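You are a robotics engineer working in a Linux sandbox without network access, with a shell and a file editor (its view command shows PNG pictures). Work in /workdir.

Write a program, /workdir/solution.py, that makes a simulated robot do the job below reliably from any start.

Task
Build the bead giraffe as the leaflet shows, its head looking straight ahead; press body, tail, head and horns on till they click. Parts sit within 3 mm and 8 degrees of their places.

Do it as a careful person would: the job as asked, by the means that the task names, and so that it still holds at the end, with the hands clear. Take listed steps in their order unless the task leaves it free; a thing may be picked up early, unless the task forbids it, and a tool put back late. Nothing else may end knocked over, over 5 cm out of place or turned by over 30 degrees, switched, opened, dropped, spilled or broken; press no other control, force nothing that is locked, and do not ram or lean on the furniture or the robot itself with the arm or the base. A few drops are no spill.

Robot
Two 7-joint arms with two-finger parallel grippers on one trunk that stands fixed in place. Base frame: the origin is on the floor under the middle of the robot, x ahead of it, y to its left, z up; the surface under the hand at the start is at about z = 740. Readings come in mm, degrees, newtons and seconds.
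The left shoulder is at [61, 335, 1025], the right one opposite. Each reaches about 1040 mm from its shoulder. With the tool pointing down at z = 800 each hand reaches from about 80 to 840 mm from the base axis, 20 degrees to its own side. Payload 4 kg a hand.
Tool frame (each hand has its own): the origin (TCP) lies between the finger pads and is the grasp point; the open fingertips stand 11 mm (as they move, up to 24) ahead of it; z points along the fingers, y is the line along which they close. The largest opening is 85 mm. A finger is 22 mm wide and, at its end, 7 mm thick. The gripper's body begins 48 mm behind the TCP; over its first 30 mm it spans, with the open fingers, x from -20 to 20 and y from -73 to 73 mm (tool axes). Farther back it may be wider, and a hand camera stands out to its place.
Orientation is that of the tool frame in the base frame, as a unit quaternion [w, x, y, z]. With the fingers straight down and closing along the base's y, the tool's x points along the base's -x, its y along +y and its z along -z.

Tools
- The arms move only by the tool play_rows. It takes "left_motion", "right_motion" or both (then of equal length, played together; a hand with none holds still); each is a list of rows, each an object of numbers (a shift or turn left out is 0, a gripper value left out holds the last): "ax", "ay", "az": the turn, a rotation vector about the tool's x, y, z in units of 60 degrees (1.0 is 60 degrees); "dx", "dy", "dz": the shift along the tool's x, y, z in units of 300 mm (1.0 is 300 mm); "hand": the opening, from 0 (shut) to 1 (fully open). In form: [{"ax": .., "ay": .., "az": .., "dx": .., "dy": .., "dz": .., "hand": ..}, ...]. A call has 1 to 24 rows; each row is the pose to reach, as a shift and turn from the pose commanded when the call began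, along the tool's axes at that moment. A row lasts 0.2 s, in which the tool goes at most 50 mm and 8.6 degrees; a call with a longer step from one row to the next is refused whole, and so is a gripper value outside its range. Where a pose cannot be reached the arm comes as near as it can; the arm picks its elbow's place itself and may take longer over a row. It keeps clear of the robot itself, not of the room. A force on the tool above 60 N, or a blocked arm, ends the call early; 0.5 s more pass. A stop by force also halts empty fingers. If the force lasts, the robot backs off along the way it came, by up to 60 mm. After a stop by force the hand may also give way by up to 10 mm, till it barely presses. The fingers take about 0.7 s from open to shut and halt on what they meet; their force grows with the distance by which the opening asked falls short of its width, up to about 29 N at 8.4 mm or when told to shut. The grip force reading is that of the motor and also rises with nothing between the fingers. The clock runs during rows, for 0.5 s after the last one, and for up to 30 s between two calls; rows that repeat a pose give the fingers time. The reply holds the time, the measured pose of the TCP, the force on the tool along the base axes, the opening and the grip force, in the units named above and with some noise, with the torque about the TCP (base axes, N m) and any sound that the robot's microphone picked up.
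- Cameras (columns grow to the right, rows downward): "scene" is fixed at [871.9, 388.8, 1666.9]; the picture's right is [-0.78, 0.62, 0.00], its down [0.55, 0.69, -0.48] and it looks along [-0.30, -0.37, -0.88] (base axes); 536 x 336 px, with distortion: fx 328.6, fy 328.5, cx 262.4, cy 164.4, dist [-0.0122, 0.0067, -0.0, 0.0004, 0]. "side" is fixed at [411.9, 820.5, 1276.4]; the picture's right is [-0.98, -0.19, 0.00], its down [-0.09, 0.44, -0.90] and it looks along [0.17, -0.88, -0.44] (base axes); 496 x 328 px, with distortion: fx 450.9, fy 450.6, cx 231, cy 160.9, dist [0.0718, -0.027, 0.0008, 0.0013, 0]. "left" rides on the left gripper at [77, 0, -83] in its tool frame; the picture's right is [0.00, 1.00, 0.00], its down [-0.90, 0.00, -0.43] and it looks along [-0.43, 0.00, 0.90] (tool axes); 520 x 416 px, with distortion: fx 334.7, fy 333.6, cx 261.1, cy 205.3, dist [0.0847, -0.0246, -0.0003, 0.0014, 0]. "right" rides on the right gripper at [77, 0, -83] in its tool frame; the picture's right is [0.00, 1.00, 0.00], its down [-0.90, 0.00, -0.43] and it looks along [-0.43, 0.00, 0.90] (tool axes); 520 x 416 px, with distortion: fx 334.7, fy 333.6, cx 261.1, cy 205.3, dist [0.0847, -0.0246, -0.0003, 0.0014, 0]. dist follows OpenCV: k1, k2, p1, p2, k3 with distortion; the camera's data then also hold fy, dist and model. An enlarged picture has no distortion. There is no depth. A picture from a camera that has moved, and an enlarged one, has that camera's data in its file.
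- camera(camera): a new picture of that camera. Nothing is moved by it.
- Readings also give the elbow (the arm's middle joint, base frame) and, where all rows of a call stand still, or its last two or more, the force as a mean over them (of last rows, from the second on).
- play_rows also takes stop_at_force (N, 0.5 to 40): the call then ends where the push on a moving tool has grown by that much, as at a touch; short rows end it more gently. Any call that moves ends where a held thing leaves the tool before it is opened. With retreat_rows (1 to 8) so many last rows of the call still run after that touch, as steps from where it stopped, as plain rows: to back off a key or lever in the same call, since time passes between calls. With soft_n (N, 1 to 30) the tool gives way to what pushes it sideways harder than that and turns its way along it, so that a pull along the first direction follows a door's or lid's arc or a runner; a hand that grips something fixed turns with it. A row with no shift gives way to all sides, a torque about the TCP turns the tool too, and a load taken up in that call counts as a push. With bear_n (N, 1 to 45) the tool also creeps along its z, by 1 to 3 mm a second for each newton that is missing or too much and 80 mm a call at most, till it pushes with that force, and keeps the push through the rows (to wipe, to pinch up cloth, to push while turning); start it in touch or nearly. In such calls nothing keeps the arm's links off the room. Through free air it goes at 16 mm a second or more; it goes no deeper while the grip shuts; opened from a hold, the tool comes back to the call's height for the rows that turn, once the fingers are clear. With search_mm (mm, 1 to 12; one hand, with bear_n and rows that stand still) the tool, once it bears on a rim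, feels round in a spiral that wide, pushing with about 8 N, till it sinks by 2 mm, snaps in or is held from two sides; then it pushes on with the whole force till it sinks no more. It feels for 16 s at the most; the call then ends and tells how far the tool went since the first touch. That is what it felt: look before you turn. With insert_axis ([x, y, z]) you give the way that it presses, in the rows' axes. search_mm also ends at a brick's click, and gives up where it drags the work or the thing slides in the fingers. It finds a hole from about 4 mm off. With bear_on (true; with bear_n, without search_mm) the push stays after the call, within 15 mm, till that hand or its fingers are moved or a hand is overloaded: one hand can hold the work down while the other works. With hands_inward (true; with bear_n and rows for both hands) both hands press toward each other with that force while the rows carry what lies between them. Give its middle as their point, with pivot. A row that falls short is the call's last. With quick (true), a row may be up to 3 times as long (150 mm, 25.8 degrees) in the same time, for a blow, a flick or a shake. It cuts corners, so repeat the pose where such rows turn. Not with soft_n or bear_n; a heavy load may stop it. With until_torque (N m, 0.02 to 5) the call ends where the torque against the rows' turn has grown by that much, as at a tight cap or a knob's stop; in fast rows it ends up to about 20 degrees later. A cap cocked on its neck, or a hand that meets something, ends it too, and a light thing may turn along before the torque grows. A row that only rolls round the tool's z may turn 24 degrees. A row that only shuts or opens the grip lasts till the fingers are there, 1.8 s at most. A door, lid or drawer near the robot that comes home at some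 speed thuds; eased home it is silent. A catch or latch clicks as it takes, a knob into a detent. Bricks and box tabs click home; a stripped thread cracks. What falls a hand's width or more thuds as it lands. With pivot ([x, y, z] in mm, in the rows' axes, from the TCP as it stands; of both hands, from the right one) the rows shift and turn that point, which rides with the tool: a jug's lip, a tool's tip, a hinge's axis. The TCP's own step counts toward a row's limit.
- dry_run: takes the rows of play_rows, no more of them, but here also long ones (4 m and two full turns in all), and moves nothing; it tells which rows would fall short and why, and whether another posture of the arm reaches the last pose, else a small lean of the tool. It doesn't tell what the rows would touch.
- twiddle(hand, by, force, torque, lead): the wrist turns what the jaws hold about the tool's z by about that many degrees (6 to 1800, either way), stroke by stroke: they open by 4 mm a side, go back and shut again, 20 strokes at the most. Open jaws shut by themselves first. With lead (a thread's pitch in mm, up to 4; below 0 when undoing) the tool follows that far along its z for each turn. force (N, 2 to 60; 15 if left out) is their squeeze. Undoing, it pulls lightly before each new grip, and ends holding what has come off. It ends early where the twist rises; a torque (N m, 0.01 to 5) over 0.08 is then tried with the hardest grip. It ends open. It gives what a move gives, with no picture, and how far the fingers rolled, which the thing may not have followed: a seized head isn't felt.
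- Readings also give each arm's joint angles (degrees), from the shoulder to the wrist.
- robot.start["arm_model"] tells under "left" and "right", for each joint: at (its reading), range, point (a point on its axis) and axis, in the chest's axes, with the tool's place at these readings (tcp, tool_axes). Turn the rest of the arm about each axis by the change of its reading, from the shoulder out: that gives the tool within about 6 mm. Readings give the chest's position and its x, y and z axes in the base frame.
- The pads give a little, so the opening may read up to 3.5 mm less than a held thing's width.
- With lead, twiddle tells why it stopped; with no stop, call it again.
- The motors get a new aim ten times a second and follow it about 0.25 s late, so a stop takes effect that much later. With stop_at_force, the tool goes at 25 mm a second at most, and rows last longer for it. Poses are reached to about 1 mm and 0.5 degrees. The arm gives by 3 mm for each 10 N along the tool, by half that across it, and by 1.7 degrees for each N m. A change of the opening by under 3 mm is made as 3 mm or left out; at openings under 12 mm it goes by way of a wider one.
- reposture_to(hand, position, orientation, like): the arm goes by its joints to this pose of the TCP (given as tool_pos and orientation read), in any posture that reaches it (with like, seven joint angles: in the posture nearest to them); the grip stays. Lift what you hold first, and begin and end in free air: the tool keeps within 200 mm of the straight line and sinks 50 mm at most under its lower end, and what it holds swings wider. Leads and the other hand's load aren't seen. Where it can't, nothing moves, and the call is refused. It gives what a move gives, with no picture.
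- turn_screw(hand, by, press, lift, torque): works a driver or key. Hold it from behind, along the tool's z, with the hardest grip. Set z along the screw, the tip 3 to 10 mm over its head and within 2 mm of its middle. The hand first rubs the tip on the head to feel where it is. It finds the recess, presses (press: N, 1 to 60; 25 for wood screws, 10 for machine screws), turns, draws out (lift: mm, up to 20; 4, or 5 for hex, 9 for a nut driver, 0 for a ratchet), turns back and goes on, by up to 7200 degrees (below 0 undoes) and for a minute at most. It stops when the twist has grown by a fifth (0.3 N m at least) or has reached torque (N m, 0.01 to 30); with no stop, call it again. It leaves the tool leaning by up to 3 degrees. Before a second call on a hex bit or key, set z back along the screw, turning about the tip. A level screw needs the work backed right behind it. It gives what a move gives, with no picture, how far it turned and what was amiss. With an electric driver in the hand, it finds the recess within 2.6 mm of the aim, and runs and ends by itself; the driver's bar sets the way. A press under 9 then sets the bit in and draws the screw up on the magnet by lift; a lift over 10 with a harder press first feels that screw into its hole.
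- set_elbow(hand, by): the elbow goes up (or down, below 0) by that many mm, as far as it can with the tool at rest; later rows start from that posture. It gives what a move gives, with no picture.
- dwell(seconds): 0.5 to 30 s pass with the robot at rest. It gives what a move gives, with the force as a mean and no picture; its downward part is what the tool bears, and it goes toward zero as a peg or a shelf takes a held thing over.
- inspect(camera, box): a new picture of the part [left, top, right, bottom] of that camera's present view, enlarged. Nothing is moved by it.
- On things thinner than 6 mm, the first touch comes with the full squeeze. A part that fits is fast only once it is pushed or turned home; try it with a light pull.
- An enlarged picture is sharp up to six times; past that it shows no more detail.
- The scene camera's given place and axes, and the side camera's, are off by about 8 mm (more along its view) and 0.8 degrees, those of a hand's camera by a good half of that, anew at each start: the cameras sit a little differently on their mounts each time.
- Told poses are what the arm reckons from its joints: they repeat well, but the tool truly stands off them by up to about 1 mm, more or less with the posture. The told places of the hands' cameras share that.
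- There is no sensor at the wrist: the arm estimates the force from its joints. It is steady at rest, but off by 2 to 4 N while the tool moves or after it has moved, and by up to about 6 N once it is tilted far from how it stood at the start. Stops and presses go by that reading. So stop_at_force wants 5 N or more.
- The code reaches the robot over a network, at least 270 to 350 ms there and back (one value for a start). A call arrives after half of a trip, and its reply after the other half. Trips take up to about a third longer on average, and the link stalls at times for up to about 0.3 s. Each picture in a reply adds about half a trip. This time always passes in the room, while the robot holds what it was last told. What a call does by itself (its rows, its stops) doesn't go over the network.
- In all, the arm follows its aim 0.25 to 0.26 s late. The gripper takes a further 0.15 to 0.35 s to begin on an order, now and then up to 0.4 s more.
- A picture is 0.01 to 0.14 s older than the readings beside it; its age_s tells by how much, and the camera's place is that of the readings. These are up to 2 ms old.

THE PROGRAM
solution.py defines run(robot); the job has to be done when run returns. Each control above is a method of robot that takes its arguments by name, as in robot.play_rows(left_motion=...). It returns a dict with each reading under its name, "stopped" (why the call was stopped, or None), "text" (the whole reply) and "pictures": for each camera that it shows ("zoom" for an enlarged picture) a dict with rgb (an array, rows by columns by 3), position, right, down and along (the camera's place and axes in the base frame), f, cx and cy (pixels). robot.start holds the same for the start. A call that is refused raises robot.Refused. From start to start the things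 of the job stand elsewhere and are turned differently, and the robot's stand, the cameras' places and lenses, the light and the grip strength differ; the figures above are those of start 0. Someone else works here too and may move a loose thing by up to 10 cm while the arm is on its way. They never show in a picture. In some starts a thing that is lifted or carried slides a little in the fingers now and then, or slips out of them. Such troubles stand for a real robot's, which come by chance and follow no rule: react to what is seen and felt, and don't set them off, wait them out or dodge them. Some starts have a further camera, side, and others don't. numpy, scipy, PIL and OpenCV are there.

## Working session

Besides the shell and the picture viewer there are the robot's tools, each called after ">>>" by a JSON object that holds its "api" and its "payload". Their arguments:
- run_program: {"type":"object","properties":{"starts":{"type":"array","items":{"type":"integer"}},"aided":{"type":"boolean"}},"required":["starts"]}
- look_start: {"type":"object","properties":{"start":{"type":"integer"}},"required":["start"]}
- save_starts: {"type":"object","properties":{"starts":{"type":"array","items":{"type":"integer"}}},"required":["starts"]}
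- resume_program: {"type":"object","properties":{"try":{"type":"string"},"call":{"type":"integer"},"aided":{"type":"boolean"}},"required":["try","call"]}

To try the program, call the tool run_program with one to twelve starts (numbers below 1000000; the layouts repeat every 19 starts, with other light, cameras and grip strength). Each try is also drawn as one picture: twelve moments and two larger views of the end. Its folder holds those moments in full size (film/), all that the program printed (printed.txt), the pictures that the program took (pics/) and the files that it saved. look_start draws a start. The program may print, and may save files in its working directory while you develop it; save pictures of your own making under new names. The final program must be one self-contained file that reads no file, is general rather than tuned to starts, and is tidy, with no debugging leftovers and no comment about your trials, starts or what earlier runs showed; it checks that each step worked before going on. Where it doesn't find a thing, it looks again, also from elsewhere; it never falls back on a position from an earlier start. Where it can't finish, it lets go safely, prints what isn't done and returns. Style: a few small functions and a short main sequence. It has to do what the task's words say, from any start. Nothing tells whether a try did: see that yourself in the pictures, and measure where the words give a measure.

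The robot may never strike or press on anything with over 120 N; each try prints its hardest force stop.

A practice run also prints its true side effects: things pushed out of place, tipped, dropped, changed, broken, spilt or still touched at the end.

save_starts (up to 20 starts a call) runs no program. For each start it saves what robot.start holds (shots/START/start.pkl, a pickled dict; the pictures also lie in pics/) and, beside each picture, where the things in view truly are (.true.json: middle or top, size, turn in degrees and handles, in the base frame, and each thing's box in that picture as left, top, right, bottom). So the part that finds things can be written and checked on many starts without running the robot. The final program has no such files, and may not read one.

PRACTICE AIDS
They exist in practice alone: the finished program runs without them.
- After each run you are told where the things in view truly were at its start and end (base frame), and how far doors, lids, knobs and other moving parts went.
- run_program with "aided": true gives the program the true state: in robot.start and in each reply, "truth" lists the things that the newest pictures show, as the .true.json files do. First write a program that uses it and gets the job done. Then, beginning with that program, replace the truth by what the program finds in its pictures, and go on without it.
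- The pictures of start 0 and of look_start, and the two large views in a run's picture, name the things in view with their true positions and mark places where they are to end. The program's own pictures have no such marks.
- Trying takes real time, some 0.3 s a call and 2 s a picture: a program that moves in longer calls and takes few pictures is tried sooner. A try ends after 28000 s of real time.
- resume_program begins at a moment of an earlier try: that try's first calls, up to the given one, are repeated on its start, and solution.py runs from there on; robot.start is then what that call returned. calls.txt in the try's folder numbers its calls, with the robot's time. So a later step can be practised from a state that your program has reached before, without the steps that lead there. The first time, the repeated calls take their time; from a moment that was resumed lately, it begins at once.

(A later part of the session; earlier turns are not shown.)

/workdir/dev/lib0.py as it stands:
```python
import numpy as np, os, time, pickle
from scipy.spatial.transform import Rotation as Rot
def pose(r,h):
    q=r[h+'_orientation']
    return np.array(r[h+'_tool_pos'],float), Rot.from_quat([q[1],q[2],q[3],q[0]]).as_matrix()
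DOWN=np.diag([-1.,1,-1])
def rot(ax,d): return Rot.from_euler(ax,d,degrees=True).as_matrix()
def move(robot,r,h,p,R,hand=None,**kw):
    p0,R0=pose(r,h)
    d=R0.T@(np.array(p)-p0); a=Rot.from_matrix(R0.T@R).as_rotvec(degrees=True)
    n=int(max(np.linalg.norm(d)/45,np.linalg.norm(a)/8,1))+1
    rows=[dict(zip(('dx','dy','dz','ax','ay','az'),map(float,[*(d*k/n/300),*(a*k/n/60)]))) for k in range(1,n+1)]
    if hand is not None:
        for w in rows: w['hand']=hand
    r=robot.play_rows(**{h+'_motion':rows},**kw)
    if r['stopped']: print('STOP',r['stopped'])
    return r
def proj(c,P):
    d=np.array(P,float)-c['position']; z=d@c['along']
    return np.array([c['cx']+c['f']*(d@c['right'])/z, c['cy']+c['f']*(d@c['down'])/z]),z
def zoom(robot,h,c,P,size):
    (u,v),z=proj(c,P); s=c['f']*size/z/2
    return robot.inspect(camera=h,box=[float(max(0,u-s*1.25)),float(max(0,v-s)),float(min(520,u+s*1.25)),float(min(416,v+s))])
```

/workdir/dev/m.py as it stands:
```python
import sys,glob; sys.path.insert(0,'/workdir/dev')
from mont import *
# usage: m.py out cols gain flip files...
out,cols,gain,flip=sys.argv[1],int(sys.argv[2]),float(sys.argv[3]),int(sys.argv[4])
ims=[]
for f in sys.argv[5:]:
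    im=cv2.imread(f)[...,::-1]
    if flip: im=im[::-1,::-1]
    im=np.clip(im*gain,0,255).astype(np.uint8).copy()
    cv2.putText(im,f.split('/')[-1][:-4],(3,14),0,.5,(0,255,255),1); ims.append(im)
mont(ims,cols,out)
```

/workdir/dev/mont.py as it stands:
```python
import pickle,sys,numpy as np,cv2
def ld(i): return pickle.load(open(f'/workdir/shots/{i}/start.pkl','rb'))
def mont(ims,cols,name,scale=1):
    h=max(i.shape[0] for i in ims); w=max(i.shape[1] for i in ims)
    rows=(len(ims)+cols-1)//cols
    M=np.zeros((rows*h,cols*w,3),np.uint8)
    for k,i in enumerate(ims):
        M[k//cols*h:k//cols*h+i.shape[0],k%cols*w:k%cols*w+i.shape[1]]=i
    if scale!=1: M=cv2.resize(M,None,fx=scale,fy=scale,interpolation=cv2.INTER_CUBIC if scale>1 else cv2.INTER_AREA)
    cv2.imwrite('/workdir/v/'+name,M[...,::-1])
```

View /workdir/v/a.png

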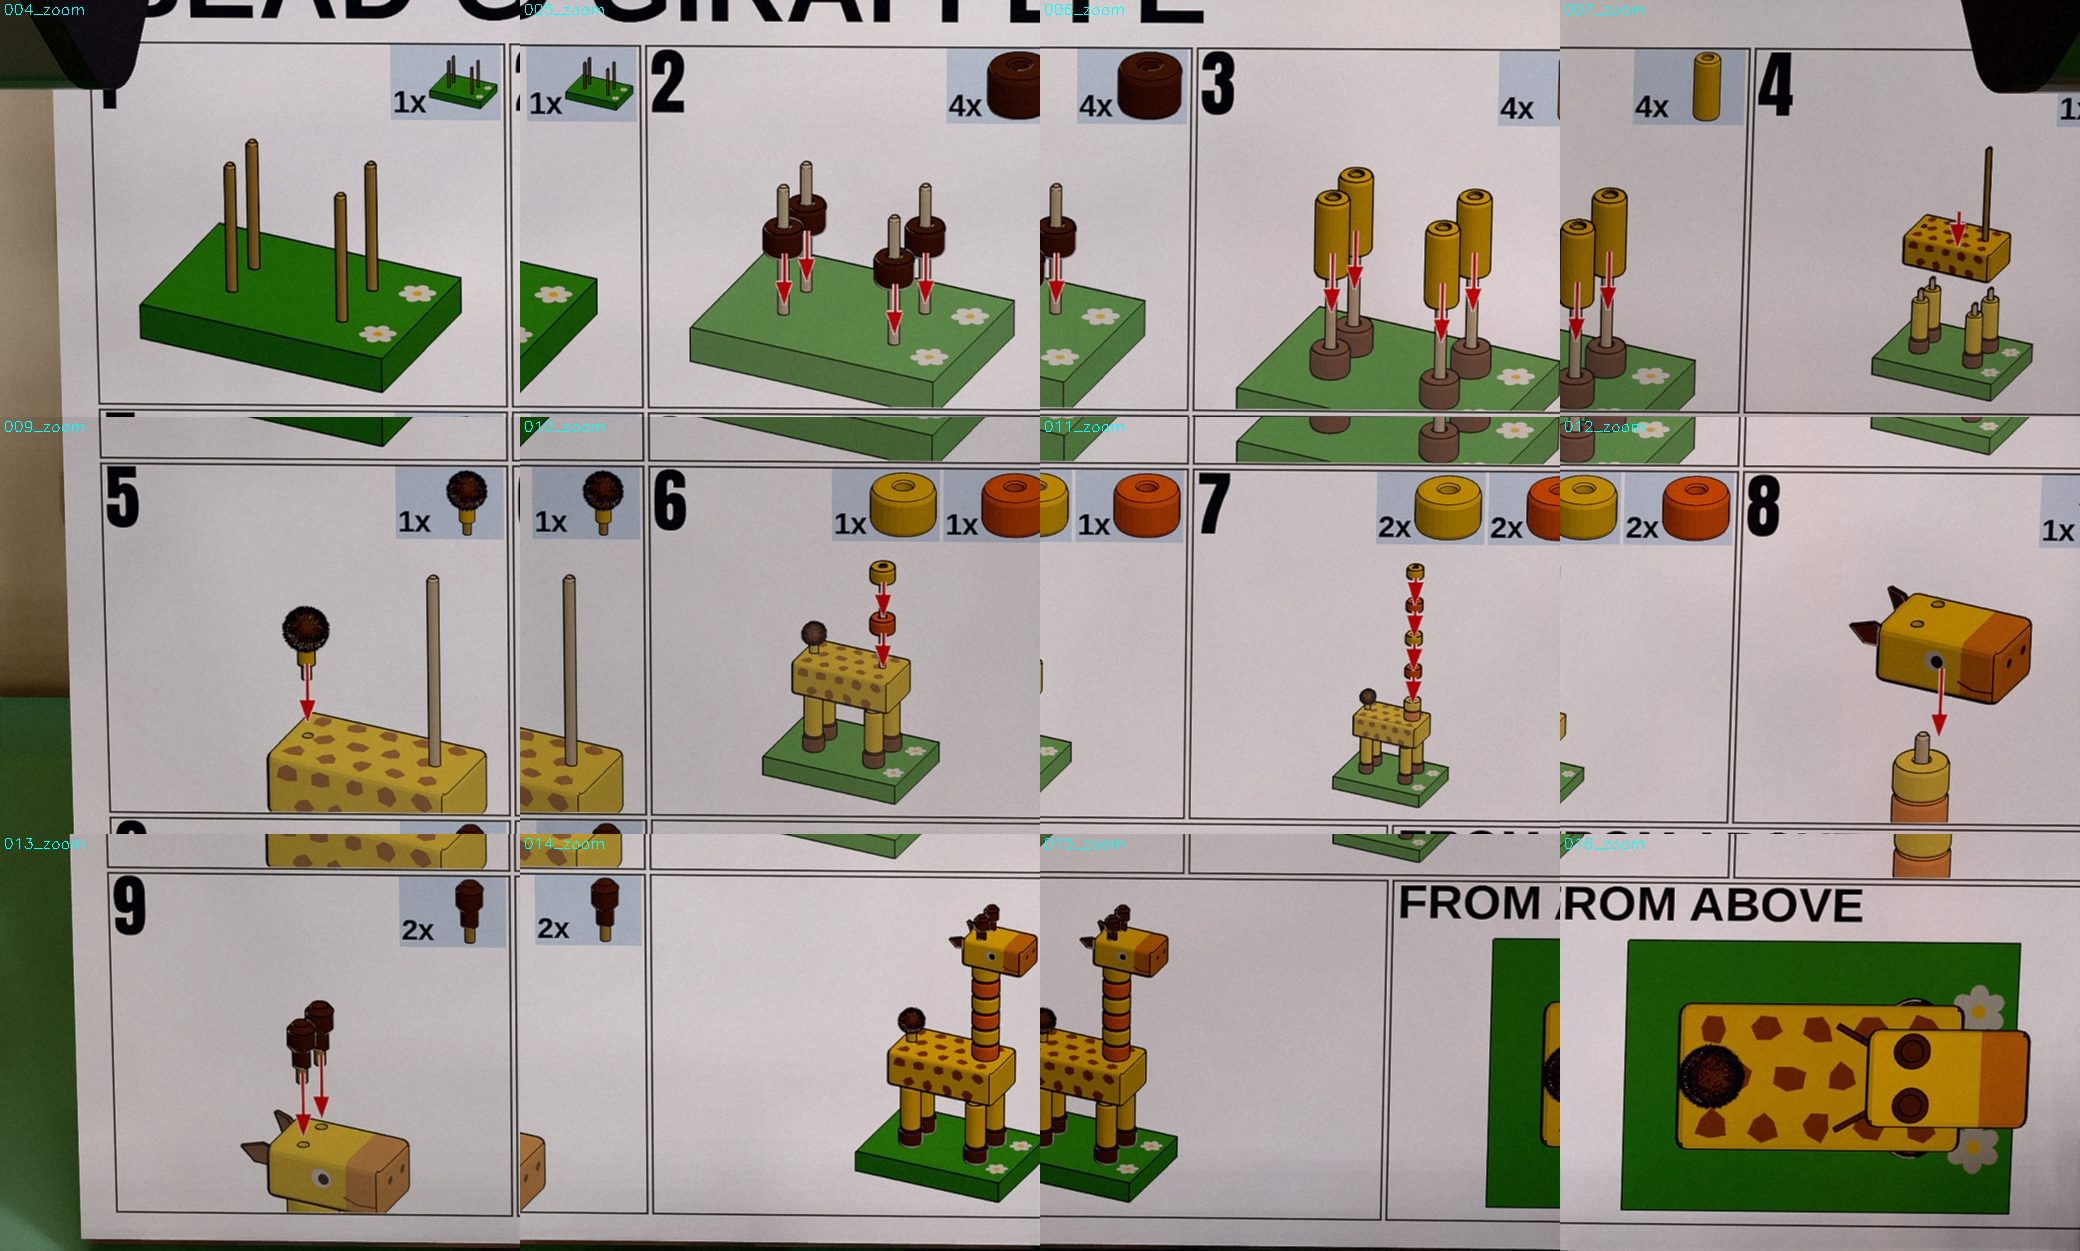

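View /workdir/v/b.png

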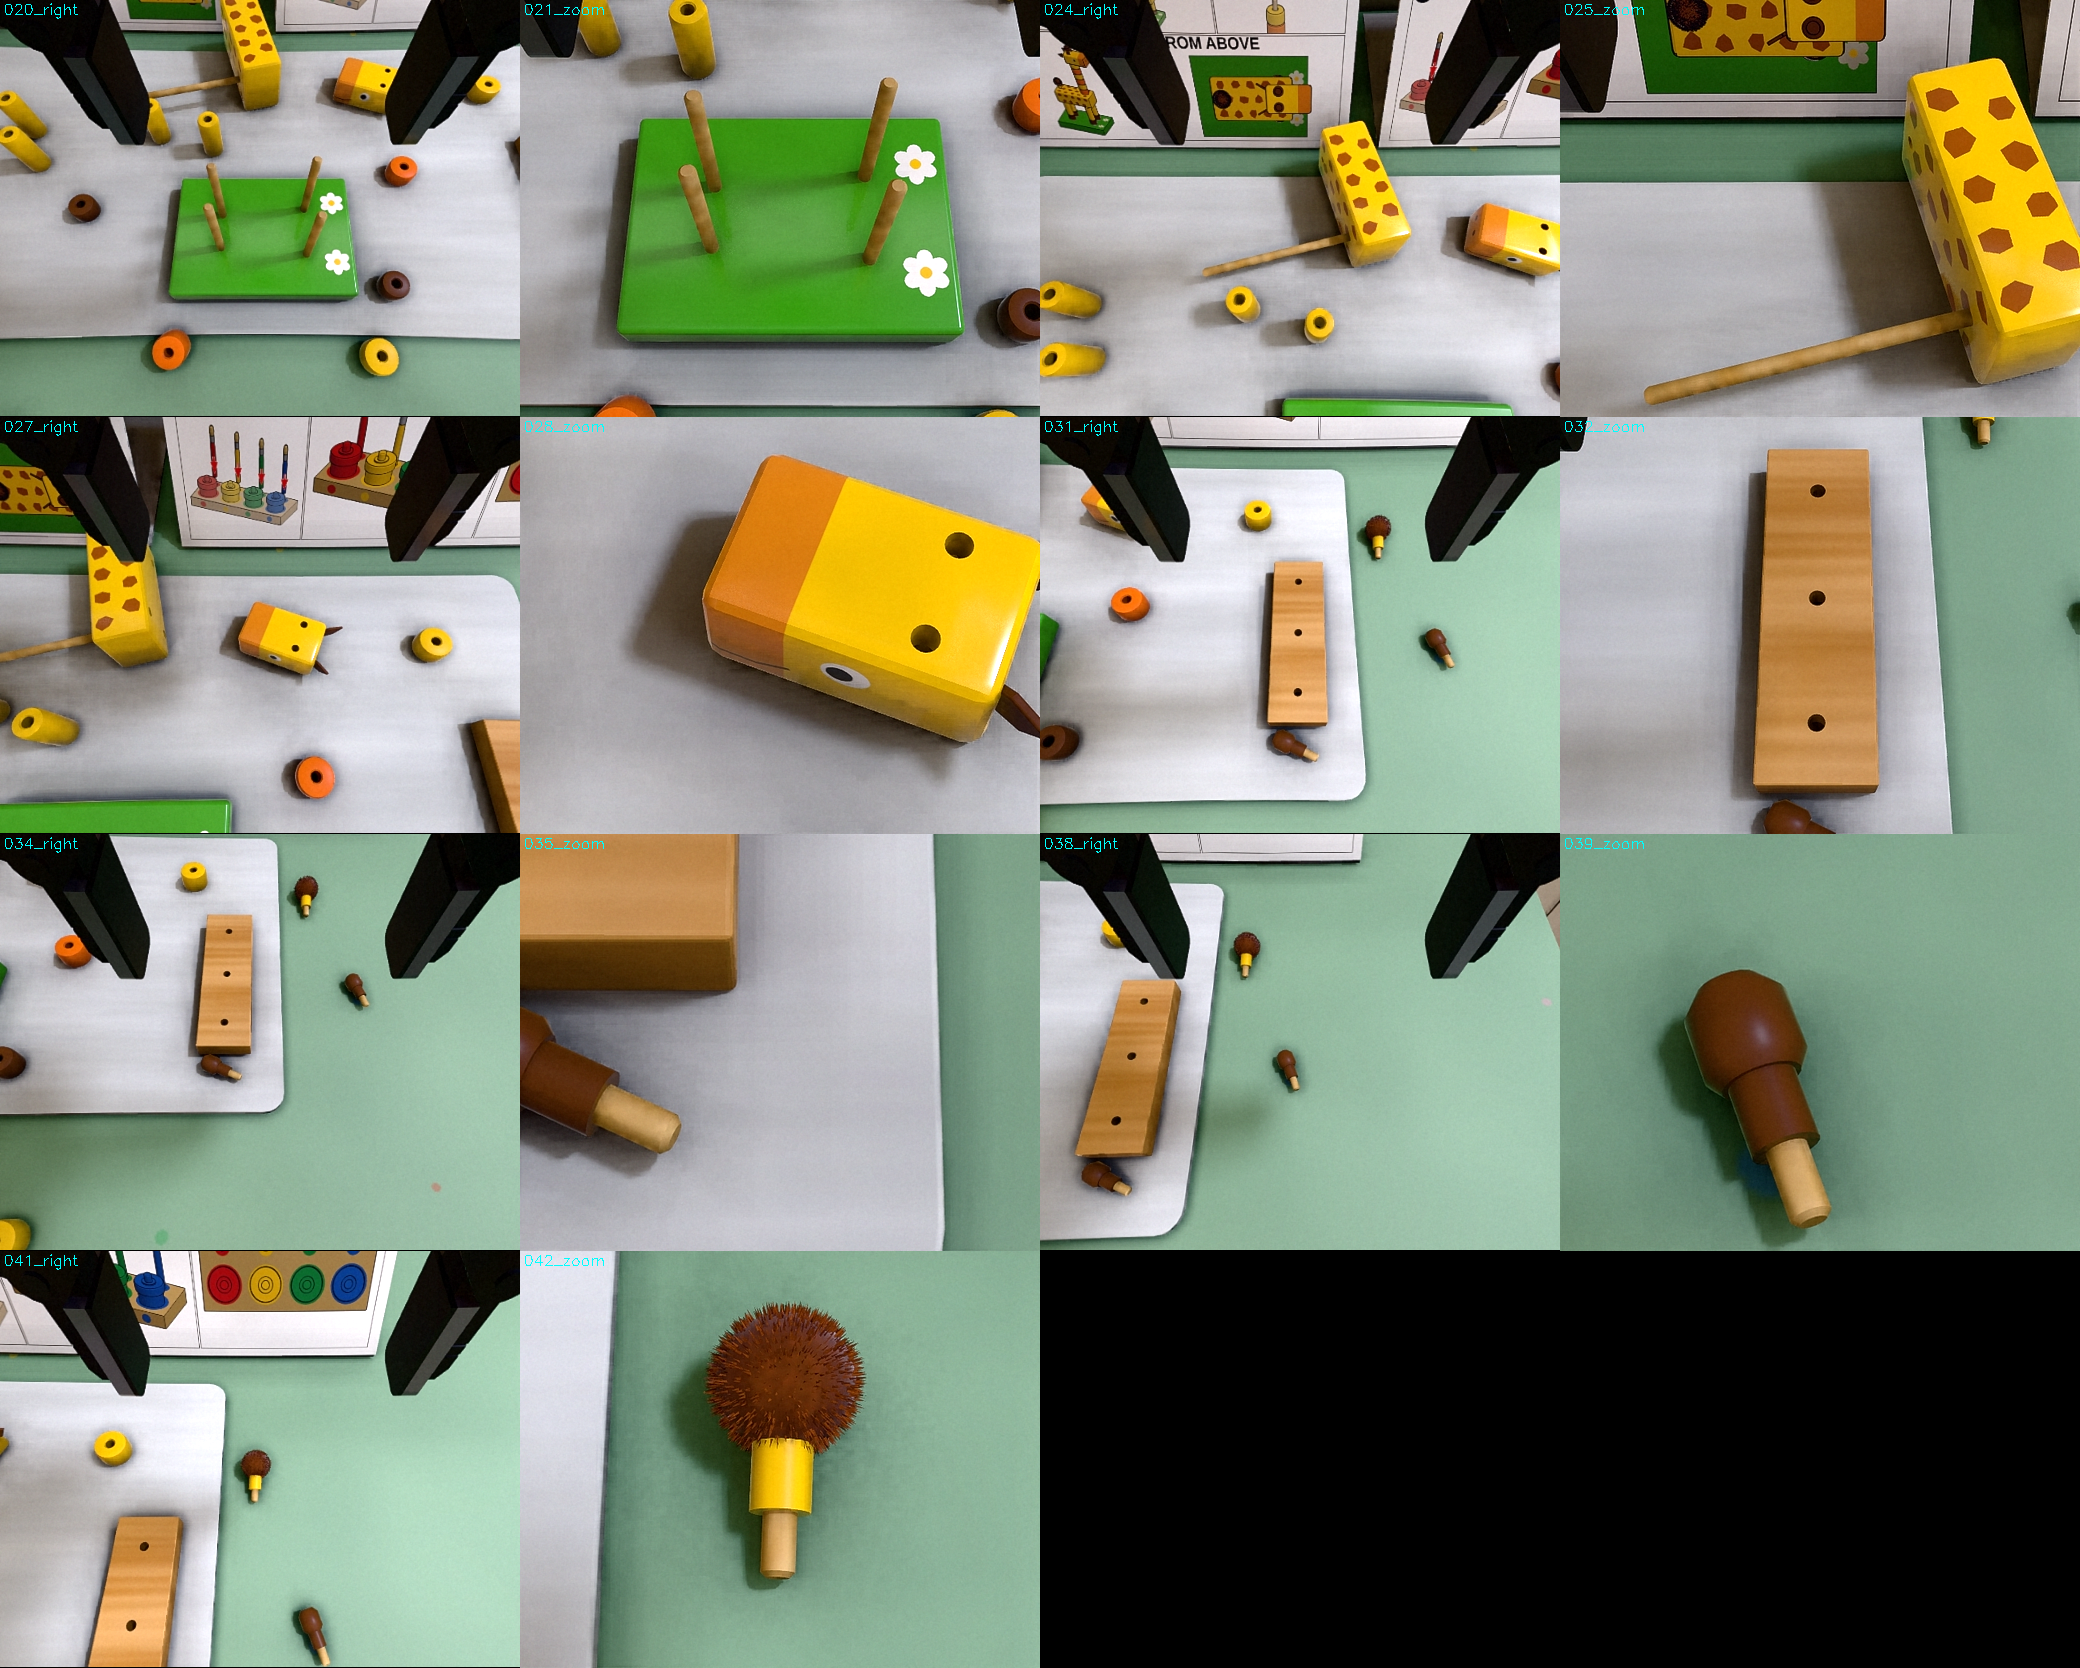

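```bash
cd /workdir; python3 -c "
import cv2,scipy,numpy; print(cv2.__version__,scipy.__version__,numpy.__version__,hasattr(cv2,'SIFT_create'))"; which gcc g++ cc; cat > solution.py <<'E'
import sys; sys.path.insert(0,'/workdir/dev')
from lib0 import *
def tiles(robot,h):
    robot.camera(camera=h)
    for box in ([0,0,265,212],[255,0,520,212],[0,150,265,362],[255,150,520,362]):
        robot.inspect(camera=h,box=box)
def run(robot):
    r=robot.start
    print({k:v for k,v in r['arm_model']['left'].items() if k in('point','range')})
    t=time.time()
    r=move(robot,r,'right',[400,-450,1080],DOWN)
    for P in ([330,150,1060],[560,200,1060],[680,100,1000]):
        r=move(robot,r,'left',P,DOWN); tiles(robot,'left'); print(r['left_tool_pos'],r['left_joint angles'])
    r=move(robot,r,'left',[400,450,1080],DOWN)
    for P in ([330,-150,1060],[560,-300,1060],[680,-100,1000]):
        r=move(robot,r,'right',P,DOWN); tiles(robot,'right'); print(r['right_tool_pos'],r['right_joint angles'])
    print(time.time()-t)
E
```

```text
4.12.0 1.16.1 2.3.5 True
which: no gcc in (/usr/local/sbin:/usr/local/bin:/usr/sbin:/usr/bin:/sbin:/bin)
which: no g++ in (/usr/local/sbin:/usr/local/bin:/usr/sbin:/usr/bin:/sbin:/bin)
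which: no cc in (/usr/local/sbin:/usr/local/bin:/usr/sbin:/usr/bin:/sbin:/bin)
```

>>> {"api": "run_program", "payload": {"starts": [2,14,3,15]}}

```text
start 2: the program ran to its end; ended at 36 s after 38 calls; force stops 0; side effects: none; picture: runs/004_start2/film.png
truly, at the start (base frame, mm): giraffe base middle [585.0, -45.0, 793.0], turned -90.0 degrees; hoof bead middle [349.0, 41.0, 748.0], turned 152.0 degrees; leg bead middle [675.0, 150.0, 768.0], turned 167.0 degrees; hoof bead middle [497.0, 25.0, 748.0], turned -62.0 degrees; leg bead middle [837.0, 100.0, 761.0], turned -159.0 degrees; hoof bead middle [609.0, 140.0, 754.0], turned -148.0 degrees; leg bead middle [769.0, 158.0, 768.0], turned 150.0 degrees; hoof bead middle [400.0, -5.0, 748.0], turned 79.0 degrees; leg bead middle [666.0, 90.0, 768.0], turned 93.0 degrees; neck bead middle [569.0, -179.0, 754.0], turned 32.0 degrees; neck bead middle [501.0, -291.0, 751.0], turned -69.0 degrees; neck bead middle [500.0, -41.0, 751.0], turned -63.0 degrees; neck bead middle [529.0, 68.0, 754.0], turned 10.0 degrees; neck bead middle [666.0, -216.0, 754.0], turned 170.0 degrees; neck bead middle [826.0, -172.0, 751.0], turned 83.0 degrees; giraffe body middle [744.0, 16.0, 773.0], turned -150.0 degrees
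truly, at the end (base frame, mm): giraffe base middle [585.0, -45.0, 793.0], turned -90.0 degrees; hoof bead middle [349.0, 41.0, 748.0], turned 152.0 degrees; leg bead middle [675.0, 150.0, 768.0], turned 167.0 degrees; hoof bead middle [497.0, 25.0, 748.0], turned -62.0 degrees; leg bead middle [837.0, 100.0, 761.0], turned -159.0 degrees; hoof bead middle [609.0, 140.0, 754.0], turned -148.0 degrees; leg bead middle [769.0, 158.0, 768.0], turned 150.0 degrees; hoof bead middle [400.0, -5.0, 748.0], turned 79.0 degrees; leg bead middle [666.0, 90.0, 768.0], turned 93.0 degrees; neck bead middle [569.0, -179.0, 754.0], turned 32.0 degrees; neck bead middle [501.0, -291.0, 751.0], turned -69.0 degrees; neck bead middle [500.0, -41.0, 751.0], turned -63.0 degrees; neck bead middle [529.0, 68.0, 754.0], turned 10.0 degrees; neck bead middle [666.0, -216.0, 754.0], turned 170.0 degrees; neck bead middle [826.0, -172.0, 751.0], turned 83.0 degrees; giraffe body middle [744.0, 16.0, 773.0], turned -150.0 degrees
{'range': [[-175.0, 175.0], [-126.0, 126.0], [-175.0, 175.0], [2.0, 145.0], [-175.0, 175.0], [-117.0, 117.0], [-175.0, 175.0]], 'point': [[60.0, 330.0, -128.4], [57.5, 334.7, 0.0], [159.5, 397.0, 173.2], [261.2, 449.4, 349.9], [411.9, 306.0, 336.1], [490.1, 235.0, 327.3], [490.0, 234.9, 159.9]]}
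[329.2, 150.5, 1059.9] [-33.1, 16.9, -83.8, 99.9, 17.4, 78.7, 126.0]
[560.8, 199.1, 1058.4] [-13.8, 42.1, -64.1, 63.3, 36.6, 94.6, 140.2]
[680.3, 99.8, 1001.8] [12.6, 61.5, -53.0, 21.9, 46.6, 104.1, 149.5]
[329.3, -150.9, 1059.9] [-32.6, 14.8, -80.5, 100.0, 14.9, 77.9, 129.2]
[559.6, -298.6, 1060.4] [-27.3, 39.4, -64.6, 67.8, 35.0, 92.3, 150.5]
[680.4, -100.2, 1000.0] [12.9, 61.6, -51.0, 21.4, 44.8, 104.1, 150.1]
25.09647536277771

start 14: the program ran to its end; ended at 35 s after 38 calls; force stops 0; side effects: none; picture: runs/004_start14/film.png
truly, at the start (base frame, mm): giraffe base middle [535.0, -95.0, 793.0], turned -90.0 degrees; hoof bead middle [412.0, 4.0, 748.0], turned -43.0 degrees; leg bead middle [747.0, -132.0, 768.0], turned -122.0 degrees; hoof bead middle [451.0, -118.0, 750.0], turned -70.0 degrees; leg bead middle [651.0, -111.0, 768.0], turned -128.0 degrees; hoof bead middle [589.0, 132.0, 754.0], turned -2.0 degrees; leg bead middle [743.0, 107.0, 768.0], turned -153.0 degrees; hoof bead middle [445.0, 102.0, 748.0], turned 16.0 degrees; leg bead middle [654.0, 130.0, 768.0], turned -78.0 degrees; neck bead middle [346.0, -185.0, 748.0], turned -63.0 degrees; neck bead middle [475.0, -315.0, 754.0], turned -109.0 degrees; neck bead middle [529.0, 52.0, 754.0], turned 102.0 degrees; neck bead middle [395.0, -339.0, 748.0], turned 70.0 degrees; neck bead middle [612.0, 10.0, 754.0], turned 117.0 degrees; neck bead middle [624.0, -187.0, 754.0], turned -165.0 degrees; giraffe body middle [721.0, -23.0, 783.0], turned -90.0 degrees
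truly, at the end (base frame, mm): giraffe base middle [535.0, -95.0, 793.0], turned -90.0 degrees; hoof bead middle [412.0, 4.0, 748.0], turned -43.0 degrees; leg bead middle [747.0, -132.0, 768.0], turned -122.0 degrees; hoof bead middle [451.0, -118.0, 750.0], turned -70.0 degrees; leg bead middle [651.0, -111.0, 768.0], turned -128.0 degrees; hoof bead middle [589.0, 132.0, 754.0], turned -2.0 degrees; leg bead middle [743.0, 107.0, 768.0], turned -153.0 degrees; hoof bead middle [445.0, 102.0, 748.0], turned 16.0 degrees; leg bead middle [654.0, 130.0, 768.0], turned -78.0 degrees; neck bead middle [346.0, -185.0, 748.0], turned -63.0 degrees; neck bead middle [475.0, -315.0, 754.0], turned -109.0 degrees; neck bead middle [529.0, 52.0, 754.0], turned 102.0 degrees; neck bead middle [395.0, -339.0, 748.0], turned 70.0 degrees; neck bead middle [612.0, 10.0, 754.0], turned 117.0 degrees; neck bead middle [624.0, -187.0, 754.0], turned -165.0 degrees; giraffe body middle [721.0, -23.0, 783.0], turned -90.0 degrees
{'range': [[-175.0, 175.0], [-126.0, 126.0], [-175.0, 175.0], [2.0, 145.0], [-175.0, 175.0], [-117.0, 117.0], [-175.0, 175.0]], 'point': [[60.0, 330.0, -128.4], [59.7, 335.4, 0.0], [169.5, 346.9, 179.2], [276.1, 347.2, 360.7], [437.5, 217.7, 334.3], [521.1, 154.3, 319.7], [521.0, 154.2, 152.3]]}
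[329.8, 150.2, 1059.8] [-11.3, 5.4, -48.7, 100.3, 4.4, 75.9, 141.6]
[560.1, 199.4, 1058.7] [-5.9, 34.5, -40.4, 63.9, 21.1, 88.9, 150.4]
[680.6, 100.1, 1000.5] [14.8, 59.3, -33.5, 21.9, 29.1, 101.9, 153.0]
[330.2, -151.2, 1060.3] [-33.6, 19.9, -87.3, 99.8, 20.2, 79.9, 122.7]
[560.0, -299.3, 1060.9] [-28.8, 42.1, -71.0, 67.6, 39.5, 94.6, 147.4]
[679.4, -99.3, 1000.6] [12.3, 62.0, -56.0, 22.0, 49.2, 104.6, 148.8]
24.77977156639099

start 3: the program ran to its end; ended at 37 s after 38 calls; force stops 0; side effects: none; picture: runs/004_start3/film.png
truly, at the start (base frame, mm): giraffe base middle [532.0, -15.0, 793.0], turned -174.0 degrees; hoof bead middle [588.0, 114.0, 754.0], turned 43.0 degrees; leg bead middle [733.0, 23.0, 768.0], turned -33.0 degrees; hoof bead middle [538.0, 125.0, 754.0], turned -70.0 degrees; leg bead middle [641.0, 32.0, 768.0], turned 73.0 degrees; hoof bead middle [592.0, -130.0, 754.0], turned 179.0 degrees; leg bead middle [780.0, 149.0, 768.0], turned -59.0 degrees; hoof bead middle [496.0, 120.0, 748.0], turned -162.0 degrees; leg bead middle [831.0, 14.0, 755.0], turned -131.0 degrees; neck bead middle [522.0, -167.0, 754.0], turned 1.0 degrees; neck bead middle [620.0, -239.0, 754.0], turned -55.0 degrees; neck bead middle [452.0, -259.0, 748.0], turned 73.0 degrees; neck bead middle [502.0, -101.0, 751.0], turned 30.0 degrees; neck bead middle [647.0, -163.0, 754.0], turned 5.0 degrees; neck bead middle [779.0, -223.0, 754.0], turned 90.0 degrees; giraffe body middle [741.0, -22.0, 773.0], turned -130.0 degrees
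truly, at the end (base frame, mm): giraffe base middle [532.0, -15.0, 793.0], turned -174.0 degrees; hoof bead middle [588.0, 114.0, 754.0], turned 43.0 degrees; leg bead middle [733.0, 23.0, 768.0], turned -33.0 degrees; hoof bead middle [538.0, 125.0, 754.0], turned -70.0 degrees; leg bead middle [641.0, 32.0, 768.0], turned 73.0 degrees; hoof bead middle [592.0, -130.0, 754.0], turned 179.0 degrees; leg bead middle [780.0, 149.0, 768.0], turned -59.0 degrees; hoof bead middle [496.0, 120.0, 748.0], turned -162.0 degrees; leg bead middle [831.0, 14.0, 755.0], turned -131.0 degrees; neck bead middle [522.0, -167.0, 754.0], turned 1.0 degrees; neck bead middle [620.0, -239.0, 754.0], turned -55.0 degrees; neck bead middle [452.0, -259.0, 748.0], turned 73.0 degrees; neck bead middle [502.0, -101.0, 751.0], turned 30.0 degrees; neck bead middle [647.0, -163.0, 754.0], turned 5.0 degrees; neck bead middle [779.0, -223.0, 754.0], turned 90.0 degrees; giraffe body middle [741.0, -22.0, 773.0], turned -130.0 degrees
{'range': [[-175.0, 175.0], [-126.0, 126.0], [-175.0, 175.0], [2.0, 145.0], [-175.0, 175.0], [-117.0, 117.0], [-175.0, 175.0]], 'point': [[60.0, 330.0, -128.4], [58.3, 335.1, 0.0], [147.1, 371.0, 187.4], [235.2, 395.6, 377.0], [406.1, 282.3, 339.2], [494.3, 227.3, 318.9], [494.1, 226.8, 151.4]]}
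[330.8, 150.0, 1061.1] [-18.5, 7.0, -57.2, 99.8, 5.9, 76.4, 140.0]
[559.1, 199.3, 1059.9] [-8.8, 35.7, -47.0, 64.5, 25.2, 89.5, 147.4]
[679.0, 100.2, 998.4] [13.9, 59.8, -39.1, 22.7, 33.7, 102.1, 151.8]
[329.8, -150.2, 1059.0] [-31.4, 14.9, -79.7, 99.8, 15.2, 78.1, 128.6]
[559.6, -299.1, 1060.9] [-27.5, 39.3, -64.6, 67.9, 34.7, 92.1, 150.6]
[679.8, -99.5, 998.5] [12.8, 61.5, -50.9, 22.0, 44.5, 103.8, 150.2]
27.41288948059082

start 15: the program ran to its end; ended at 35 s after 38 calls; force stops 0; side effects: none; picture: runs/004_start15/film.png
truly, at the start (base frame, mm): giraffe base middle [585.0, 5.0, 793.0], turned -90.0 degrees; hoof bead middle [592.0, 114.0, 754.0], turned -71.0 degrees; leg bead middle [662.0, -27.0, 768.0], turned 48.0 degrees; hoof bead middle [471.0, 172.0, 748.0], turned 168.0 degrees; leg bead middle [639.0, 164.0, 768.0], turned 36.0 degrees; hoof bead middle [404.0, 204.0, 748.0], turned 9.0 degrees; leg bead middle [787.0, -71.0, 768.0], turned 58.0 degrees; hoof bead middle [418.0, 7.0, 748.0], turned -19.0 degrees; leg bead middle [667.0, 118.0, 768.0], turned -38.0 degrees; neck bead middle [435.0, -210.0, 748.0], turned 97.0 degrees; neck bead middle [530.0, -195.0, 754.0], turned 131.0 degrees; neck bead middle [500.0, -8.0, 751.0], turned -64.0 degrees; neck bead middle [445.0, -51.0, 748.0], turned 103.0 degrees; neck bead middle [738.0, -71.0, 754.0], turned -105.0 degrees; neck bead middle [744.0, -180.0, 754.0], turned -11.0 degrees; giraffe body middle [709.0, 38.0, 773.0], turned 25.0 degrees
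truly, at the end (base frame, mm): giraffe base middle [585.0, 5.0, 793.0], turned -90.0 degrees; hoof bead middle [592.0, 114.0, 754.0], turned -71.0 degrees; leg bead middle [662.0, -27.0, 768.0], turned 48.0 degrees; hoof bead middle [471.0, 172.0, 748.0], turned 168.0 degrees; leg bead middle [639.0, 164.0, 768.0], turned 36.0 degrees; hoof bead middle [404.0, 204.0, 748.0], turned 9.0 degrees; leg bead middle [787.0, -71.0, 768.0], turned 58.0 degrees; hoof bead middle [418.0, 7.0, 748.0], turned -19.0 degrees; leg bead middle [667.0, 118.0, 768.0], turned -38.0 degrees; neck bead middle [435.0, -210.0, 748.0], turned 97.0 degrees; neck bead middle [530.0, -195.0, 754.0], turned 131.0 degrees; neck bead middle [500.0, -8.0, 751.0], turned -64.0 degrees; neck bead middle [445.0, -51.0, 748.0], turned 103.0 degrees; neck bead middle [738.0, -71.0, 754.0], turned -105.0 degrees; neck bead middle [744.0, -180.0, 754.0], turned -11.0 degrees; giraffe body middle [709.0, 38.0, 773.0], turned 25.0 degrees
{'range': [[-175.0, 175.0], [-126.0, 126.0], [-175.0, 175.0], [2.0, 145.0], [-175.0, 175.0], [-117.0, 117.0], [-175.0, 175.0]], 'point': [[60.0, 330.0, -128.4], [57.7, 334.9, 0.0], [169.7, 393.7, 168.2], [281.0, 442.8, 340.0], [424.0, 292.3, 320.6], [498.4, 217.8, 308.9], [498.3, 217.6, 141.5]]}
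[329.7, 150.6, 1059.9] [-33.4, 17.7, -84.8, 99.9, 18.1, 78.9, 125.2]
[560.8, 199.2, 1059.1] [-14.1, 42.1, -64.9, 63.6, 37.2, 94.5, 139.7]
[679.4, 99.8, 1001.3] [12.6, 61.8, -53.6, 21.6, 47.0, 104.5, 149.5]
[330.1, -151.6, 1060.4] [-32.9, 15.2, -81.2, 99.8, 15.4, 78.2, 128.8]
[558.9, -298.9, 1060.9] [-27.6, 39.5, -65.2, 67.9, 35.3, 92.4, 150.2]
[679.8, -99.5, 1000.6] [12.8, 61.5, -51.5, 21.8, 45.1, 104.0, 149.8]
24.471822500228882
```

```bash
cd /workdir; ls runs; cat runs/*_start2/printed.txt; cat runs/*_start14/printed.txt;  cat runs/*_start2/pics/00[34]*.json
```

```text
002_start0
003_start0
004_start14
004_start15
004_start2
004_start3
{'range': [[-175.0, 175.0], [-126.0, 126.0], [-175.0, 175.0], [2.0, 145.0], [-175.0, 175.0], [-117.0, 117.0], [-175.0, 175.0]], 'point': [[60.0, 330.0, -128.4], [57.5, 334.7, 0.0], [159.5, 397.0, 173.2], [261.2, 449.4, 349.9], [411.9, 306.0, 336.1], [490.1, 235.0, 327.3], [490.0, 234.9, 159.9]]}
[329.2, 150.5, 1059.9] [-33.1, 16.9, -83.8, 99.9, 17.4, 78.7, 126.0]
[560.8, 199.1, 1058.4] [-13.8, 42.1, -64.1, 63.3, 36.6, 94.6, 140.2]
[680.3, 99.8, 1001.8] [12.6, 61.5, -53.0, 21.9, 46.6, 104.1, 149.5]
[329.3, -150.9, 1059.9] [-32.6, 14.8, -80.5, 100.0, 14.9, 77.9, 129.2]
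[559.6, -298.6, 1060.4] [-27.3, 39.4, -64.6, 67.8, 35.0, 92.3, 150.5]
[680.4, -100.2, 1000.0] [12.9, 61.6, -51.0, 21.4, 44.8, 104.1, 150.1]
25.09647536277771
{'range': [[-175.0, 175.0], [-126.0, 126.0], [-175.0, 175.0], [2.0, 145.0], [-175.0, 175.0], [-117.0, 117.0], [-175.0, 175.0]], 'point': [[60.0, 330.0, -128.4], [59.7, 335.4, 0.0], [169.5, 346.9, 179.2], [276.1, 347.2, 360.7], [437.5, 217.7, 334.3], [521.1, 154.3, 319.7], [521.0, 154.2, 152.3]]}
[329.8, 150.2, 1059.8] [-11.3, 5.4, -48.7, 100.3, 4.4, 75.9, 141.6]
[560.1, 199.4, 1058.7] [-5.9, 34.5, -40.4, 63.9, 21.1, 88.9, 150.4]
[680.6, 100.1, 1000.5] [14.8, 59.3, -33.5, 21.9, 29.1, 101.9, 153.0]
[330.2, -151.2, 1060.3] [-33.6, 19.9, -87.3, 99.8, 20.2, 79.9, 122.7]
[560.0, -299.3, 1060.9] [-28.8, 42.1, -71.0, 67.6, 39.5, 94.6, 147.4]
[679.4, -99.3, 1000.6] [12.3, 62.0, -56.0, 22.0, 49.2, 104.6, 148.8]
24.77977156639099
{"position": [253.8, 149.7, 1142.7], "right": [0.0004, 1.0, 0.0017], "down": [0.9017, -0.0011, 0.4323], "along": [0.4323, 0.0013, -0.9017], "f": 334.7, "cx": 261.1, "cy": 205.3, "fy": 333.6, "dist": [0.0847, -0.0246, -0.0003, 0.0014, 0], "model": "radial", "age_s": 0.039}{"position": [254.1, 149.7, 1142.8], "right": [0.0007, 1.0, 0.0012], "down": [0.902, -0.0011, 0.4317], "along": [0.4317, 0.0007, -0.902], "f": 674.6, "cx": 509.7, "cy": 403.7, "age_s": 0.05}
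```

```bash
cd /workdir; for s in 2 14 3 15; do ls runs/004_start$s/pics/*zoom.png > /tmp/l$s; done; python3 dev/m.py a.png 4 1.4 1 $(for s in 2 14 3 15; do sed -n '9p;10p;21p;22p' /tmp/l$s|tac; done)
```

```text
(no output)
```

View /workdir/v/a.png

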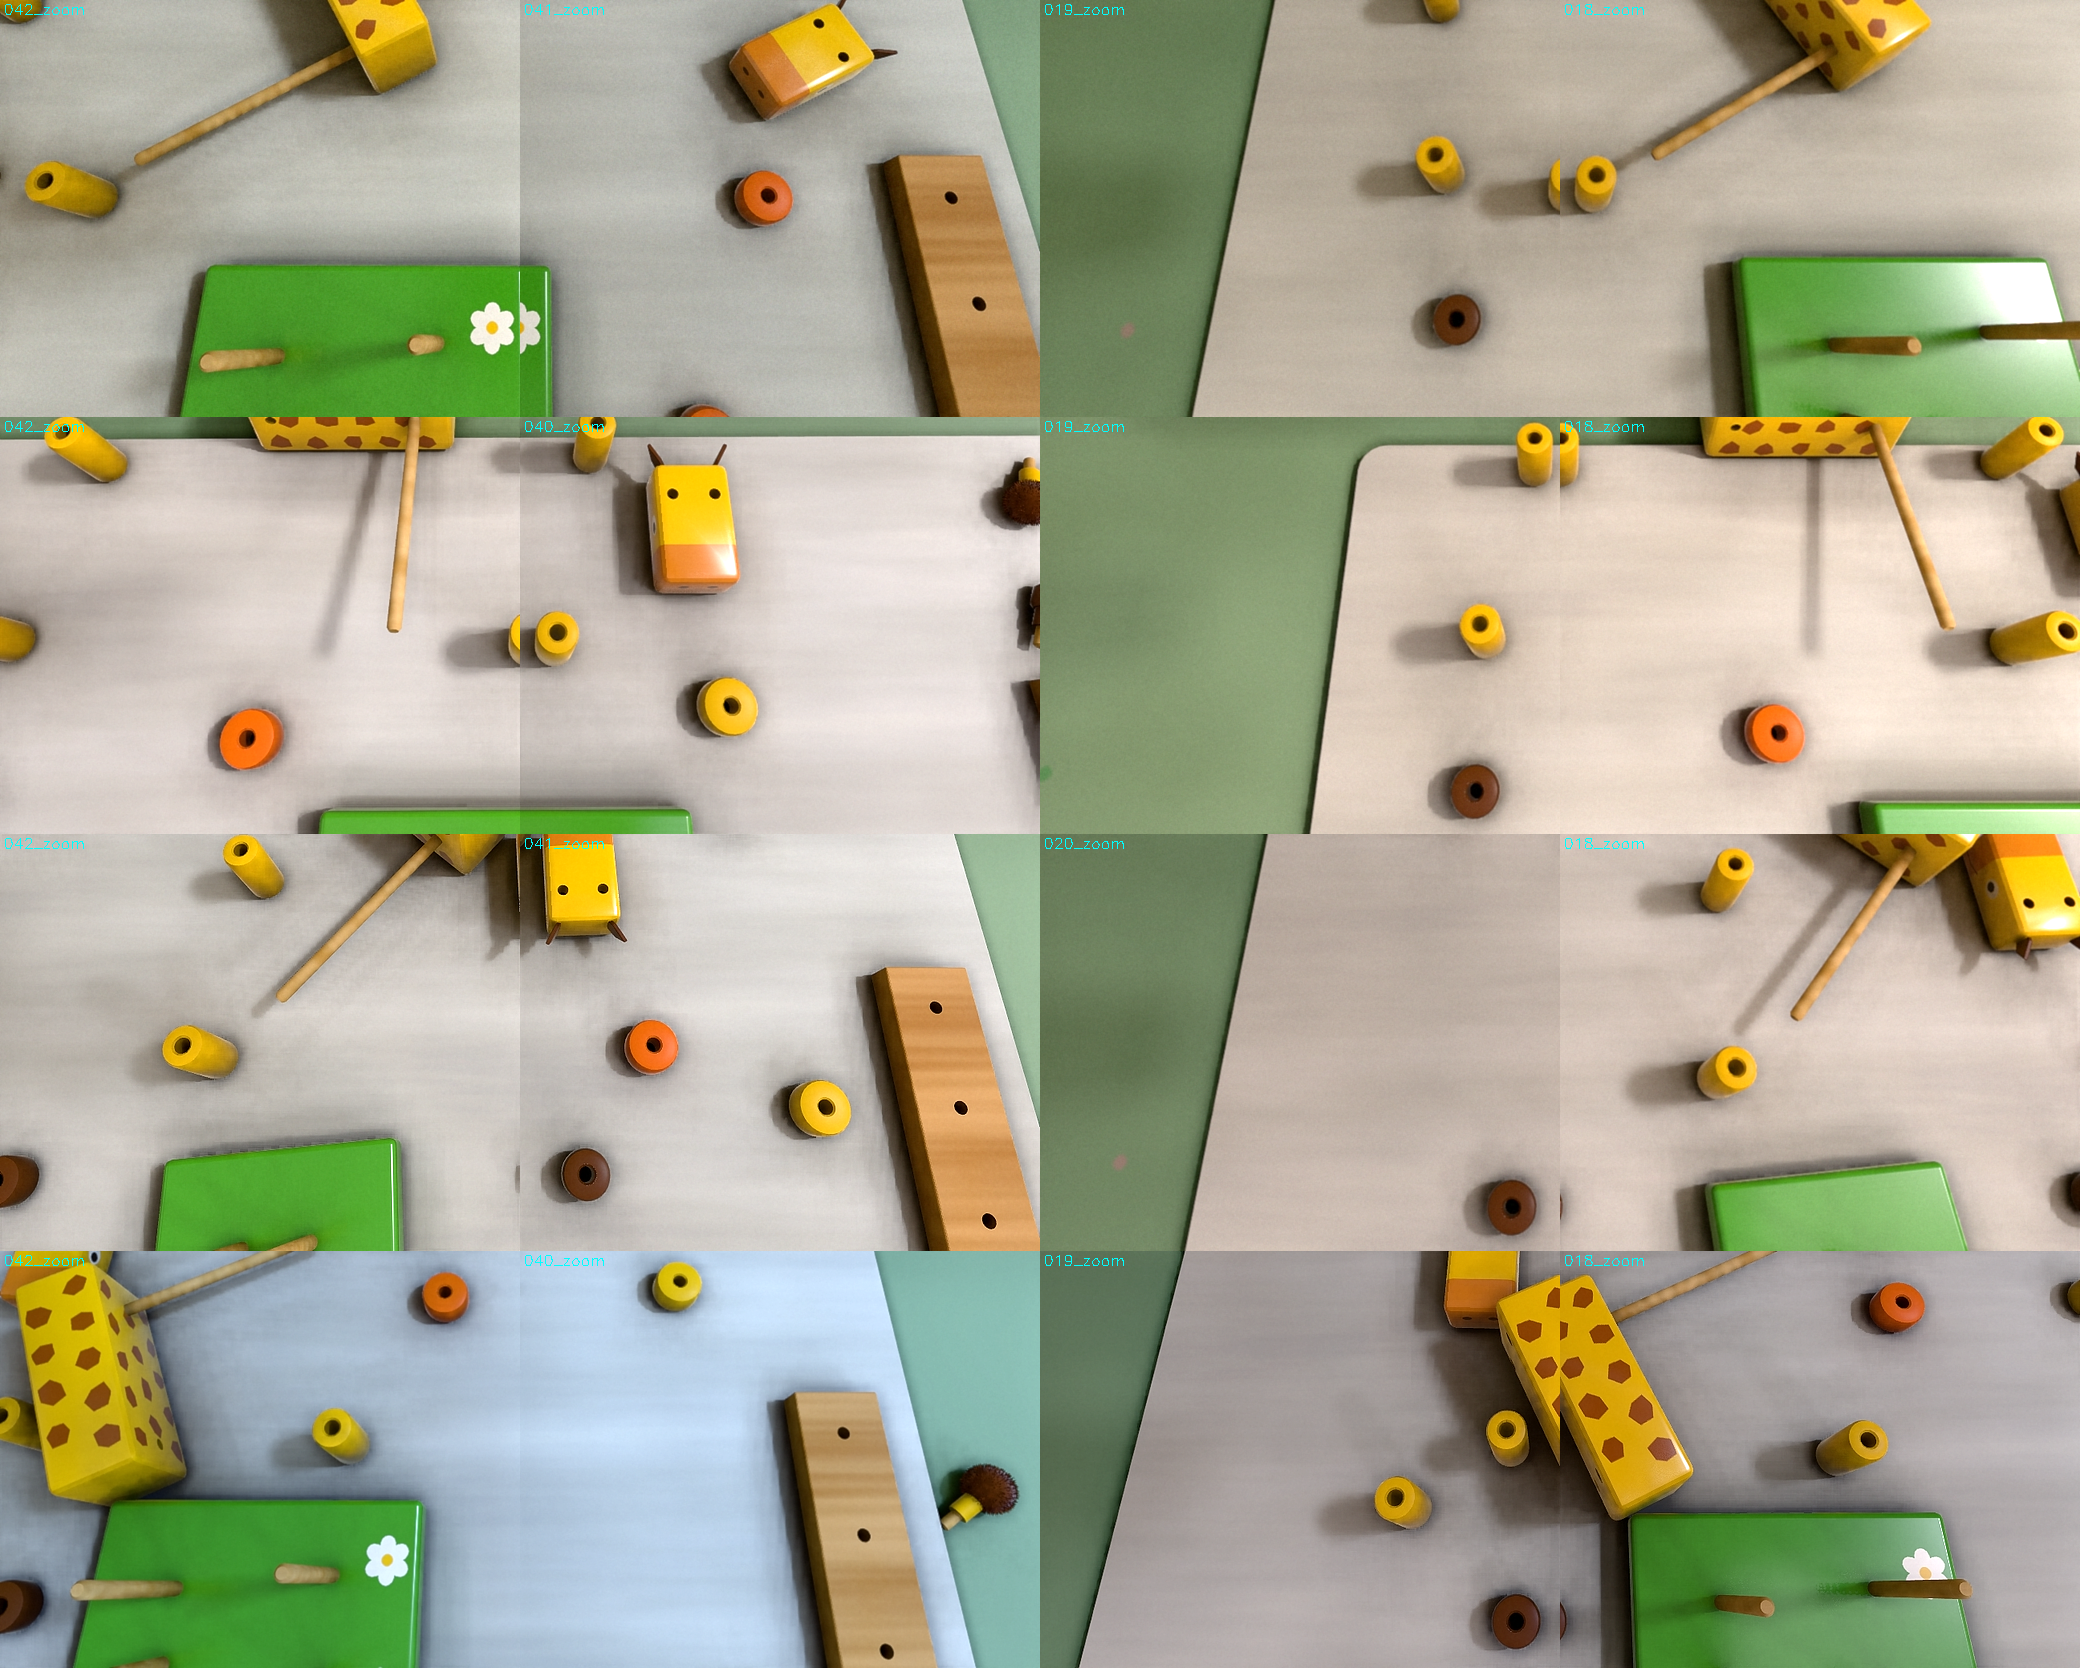

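```bash
cd /workdir; python3 dev/m.py a.png 4 1.4 1 $(for s in 2 14 3 15; do sed -n '11p' /tmp/l$s;  sed -n '24p' /tmp/l$s; done)
```

```text
(no output)
```

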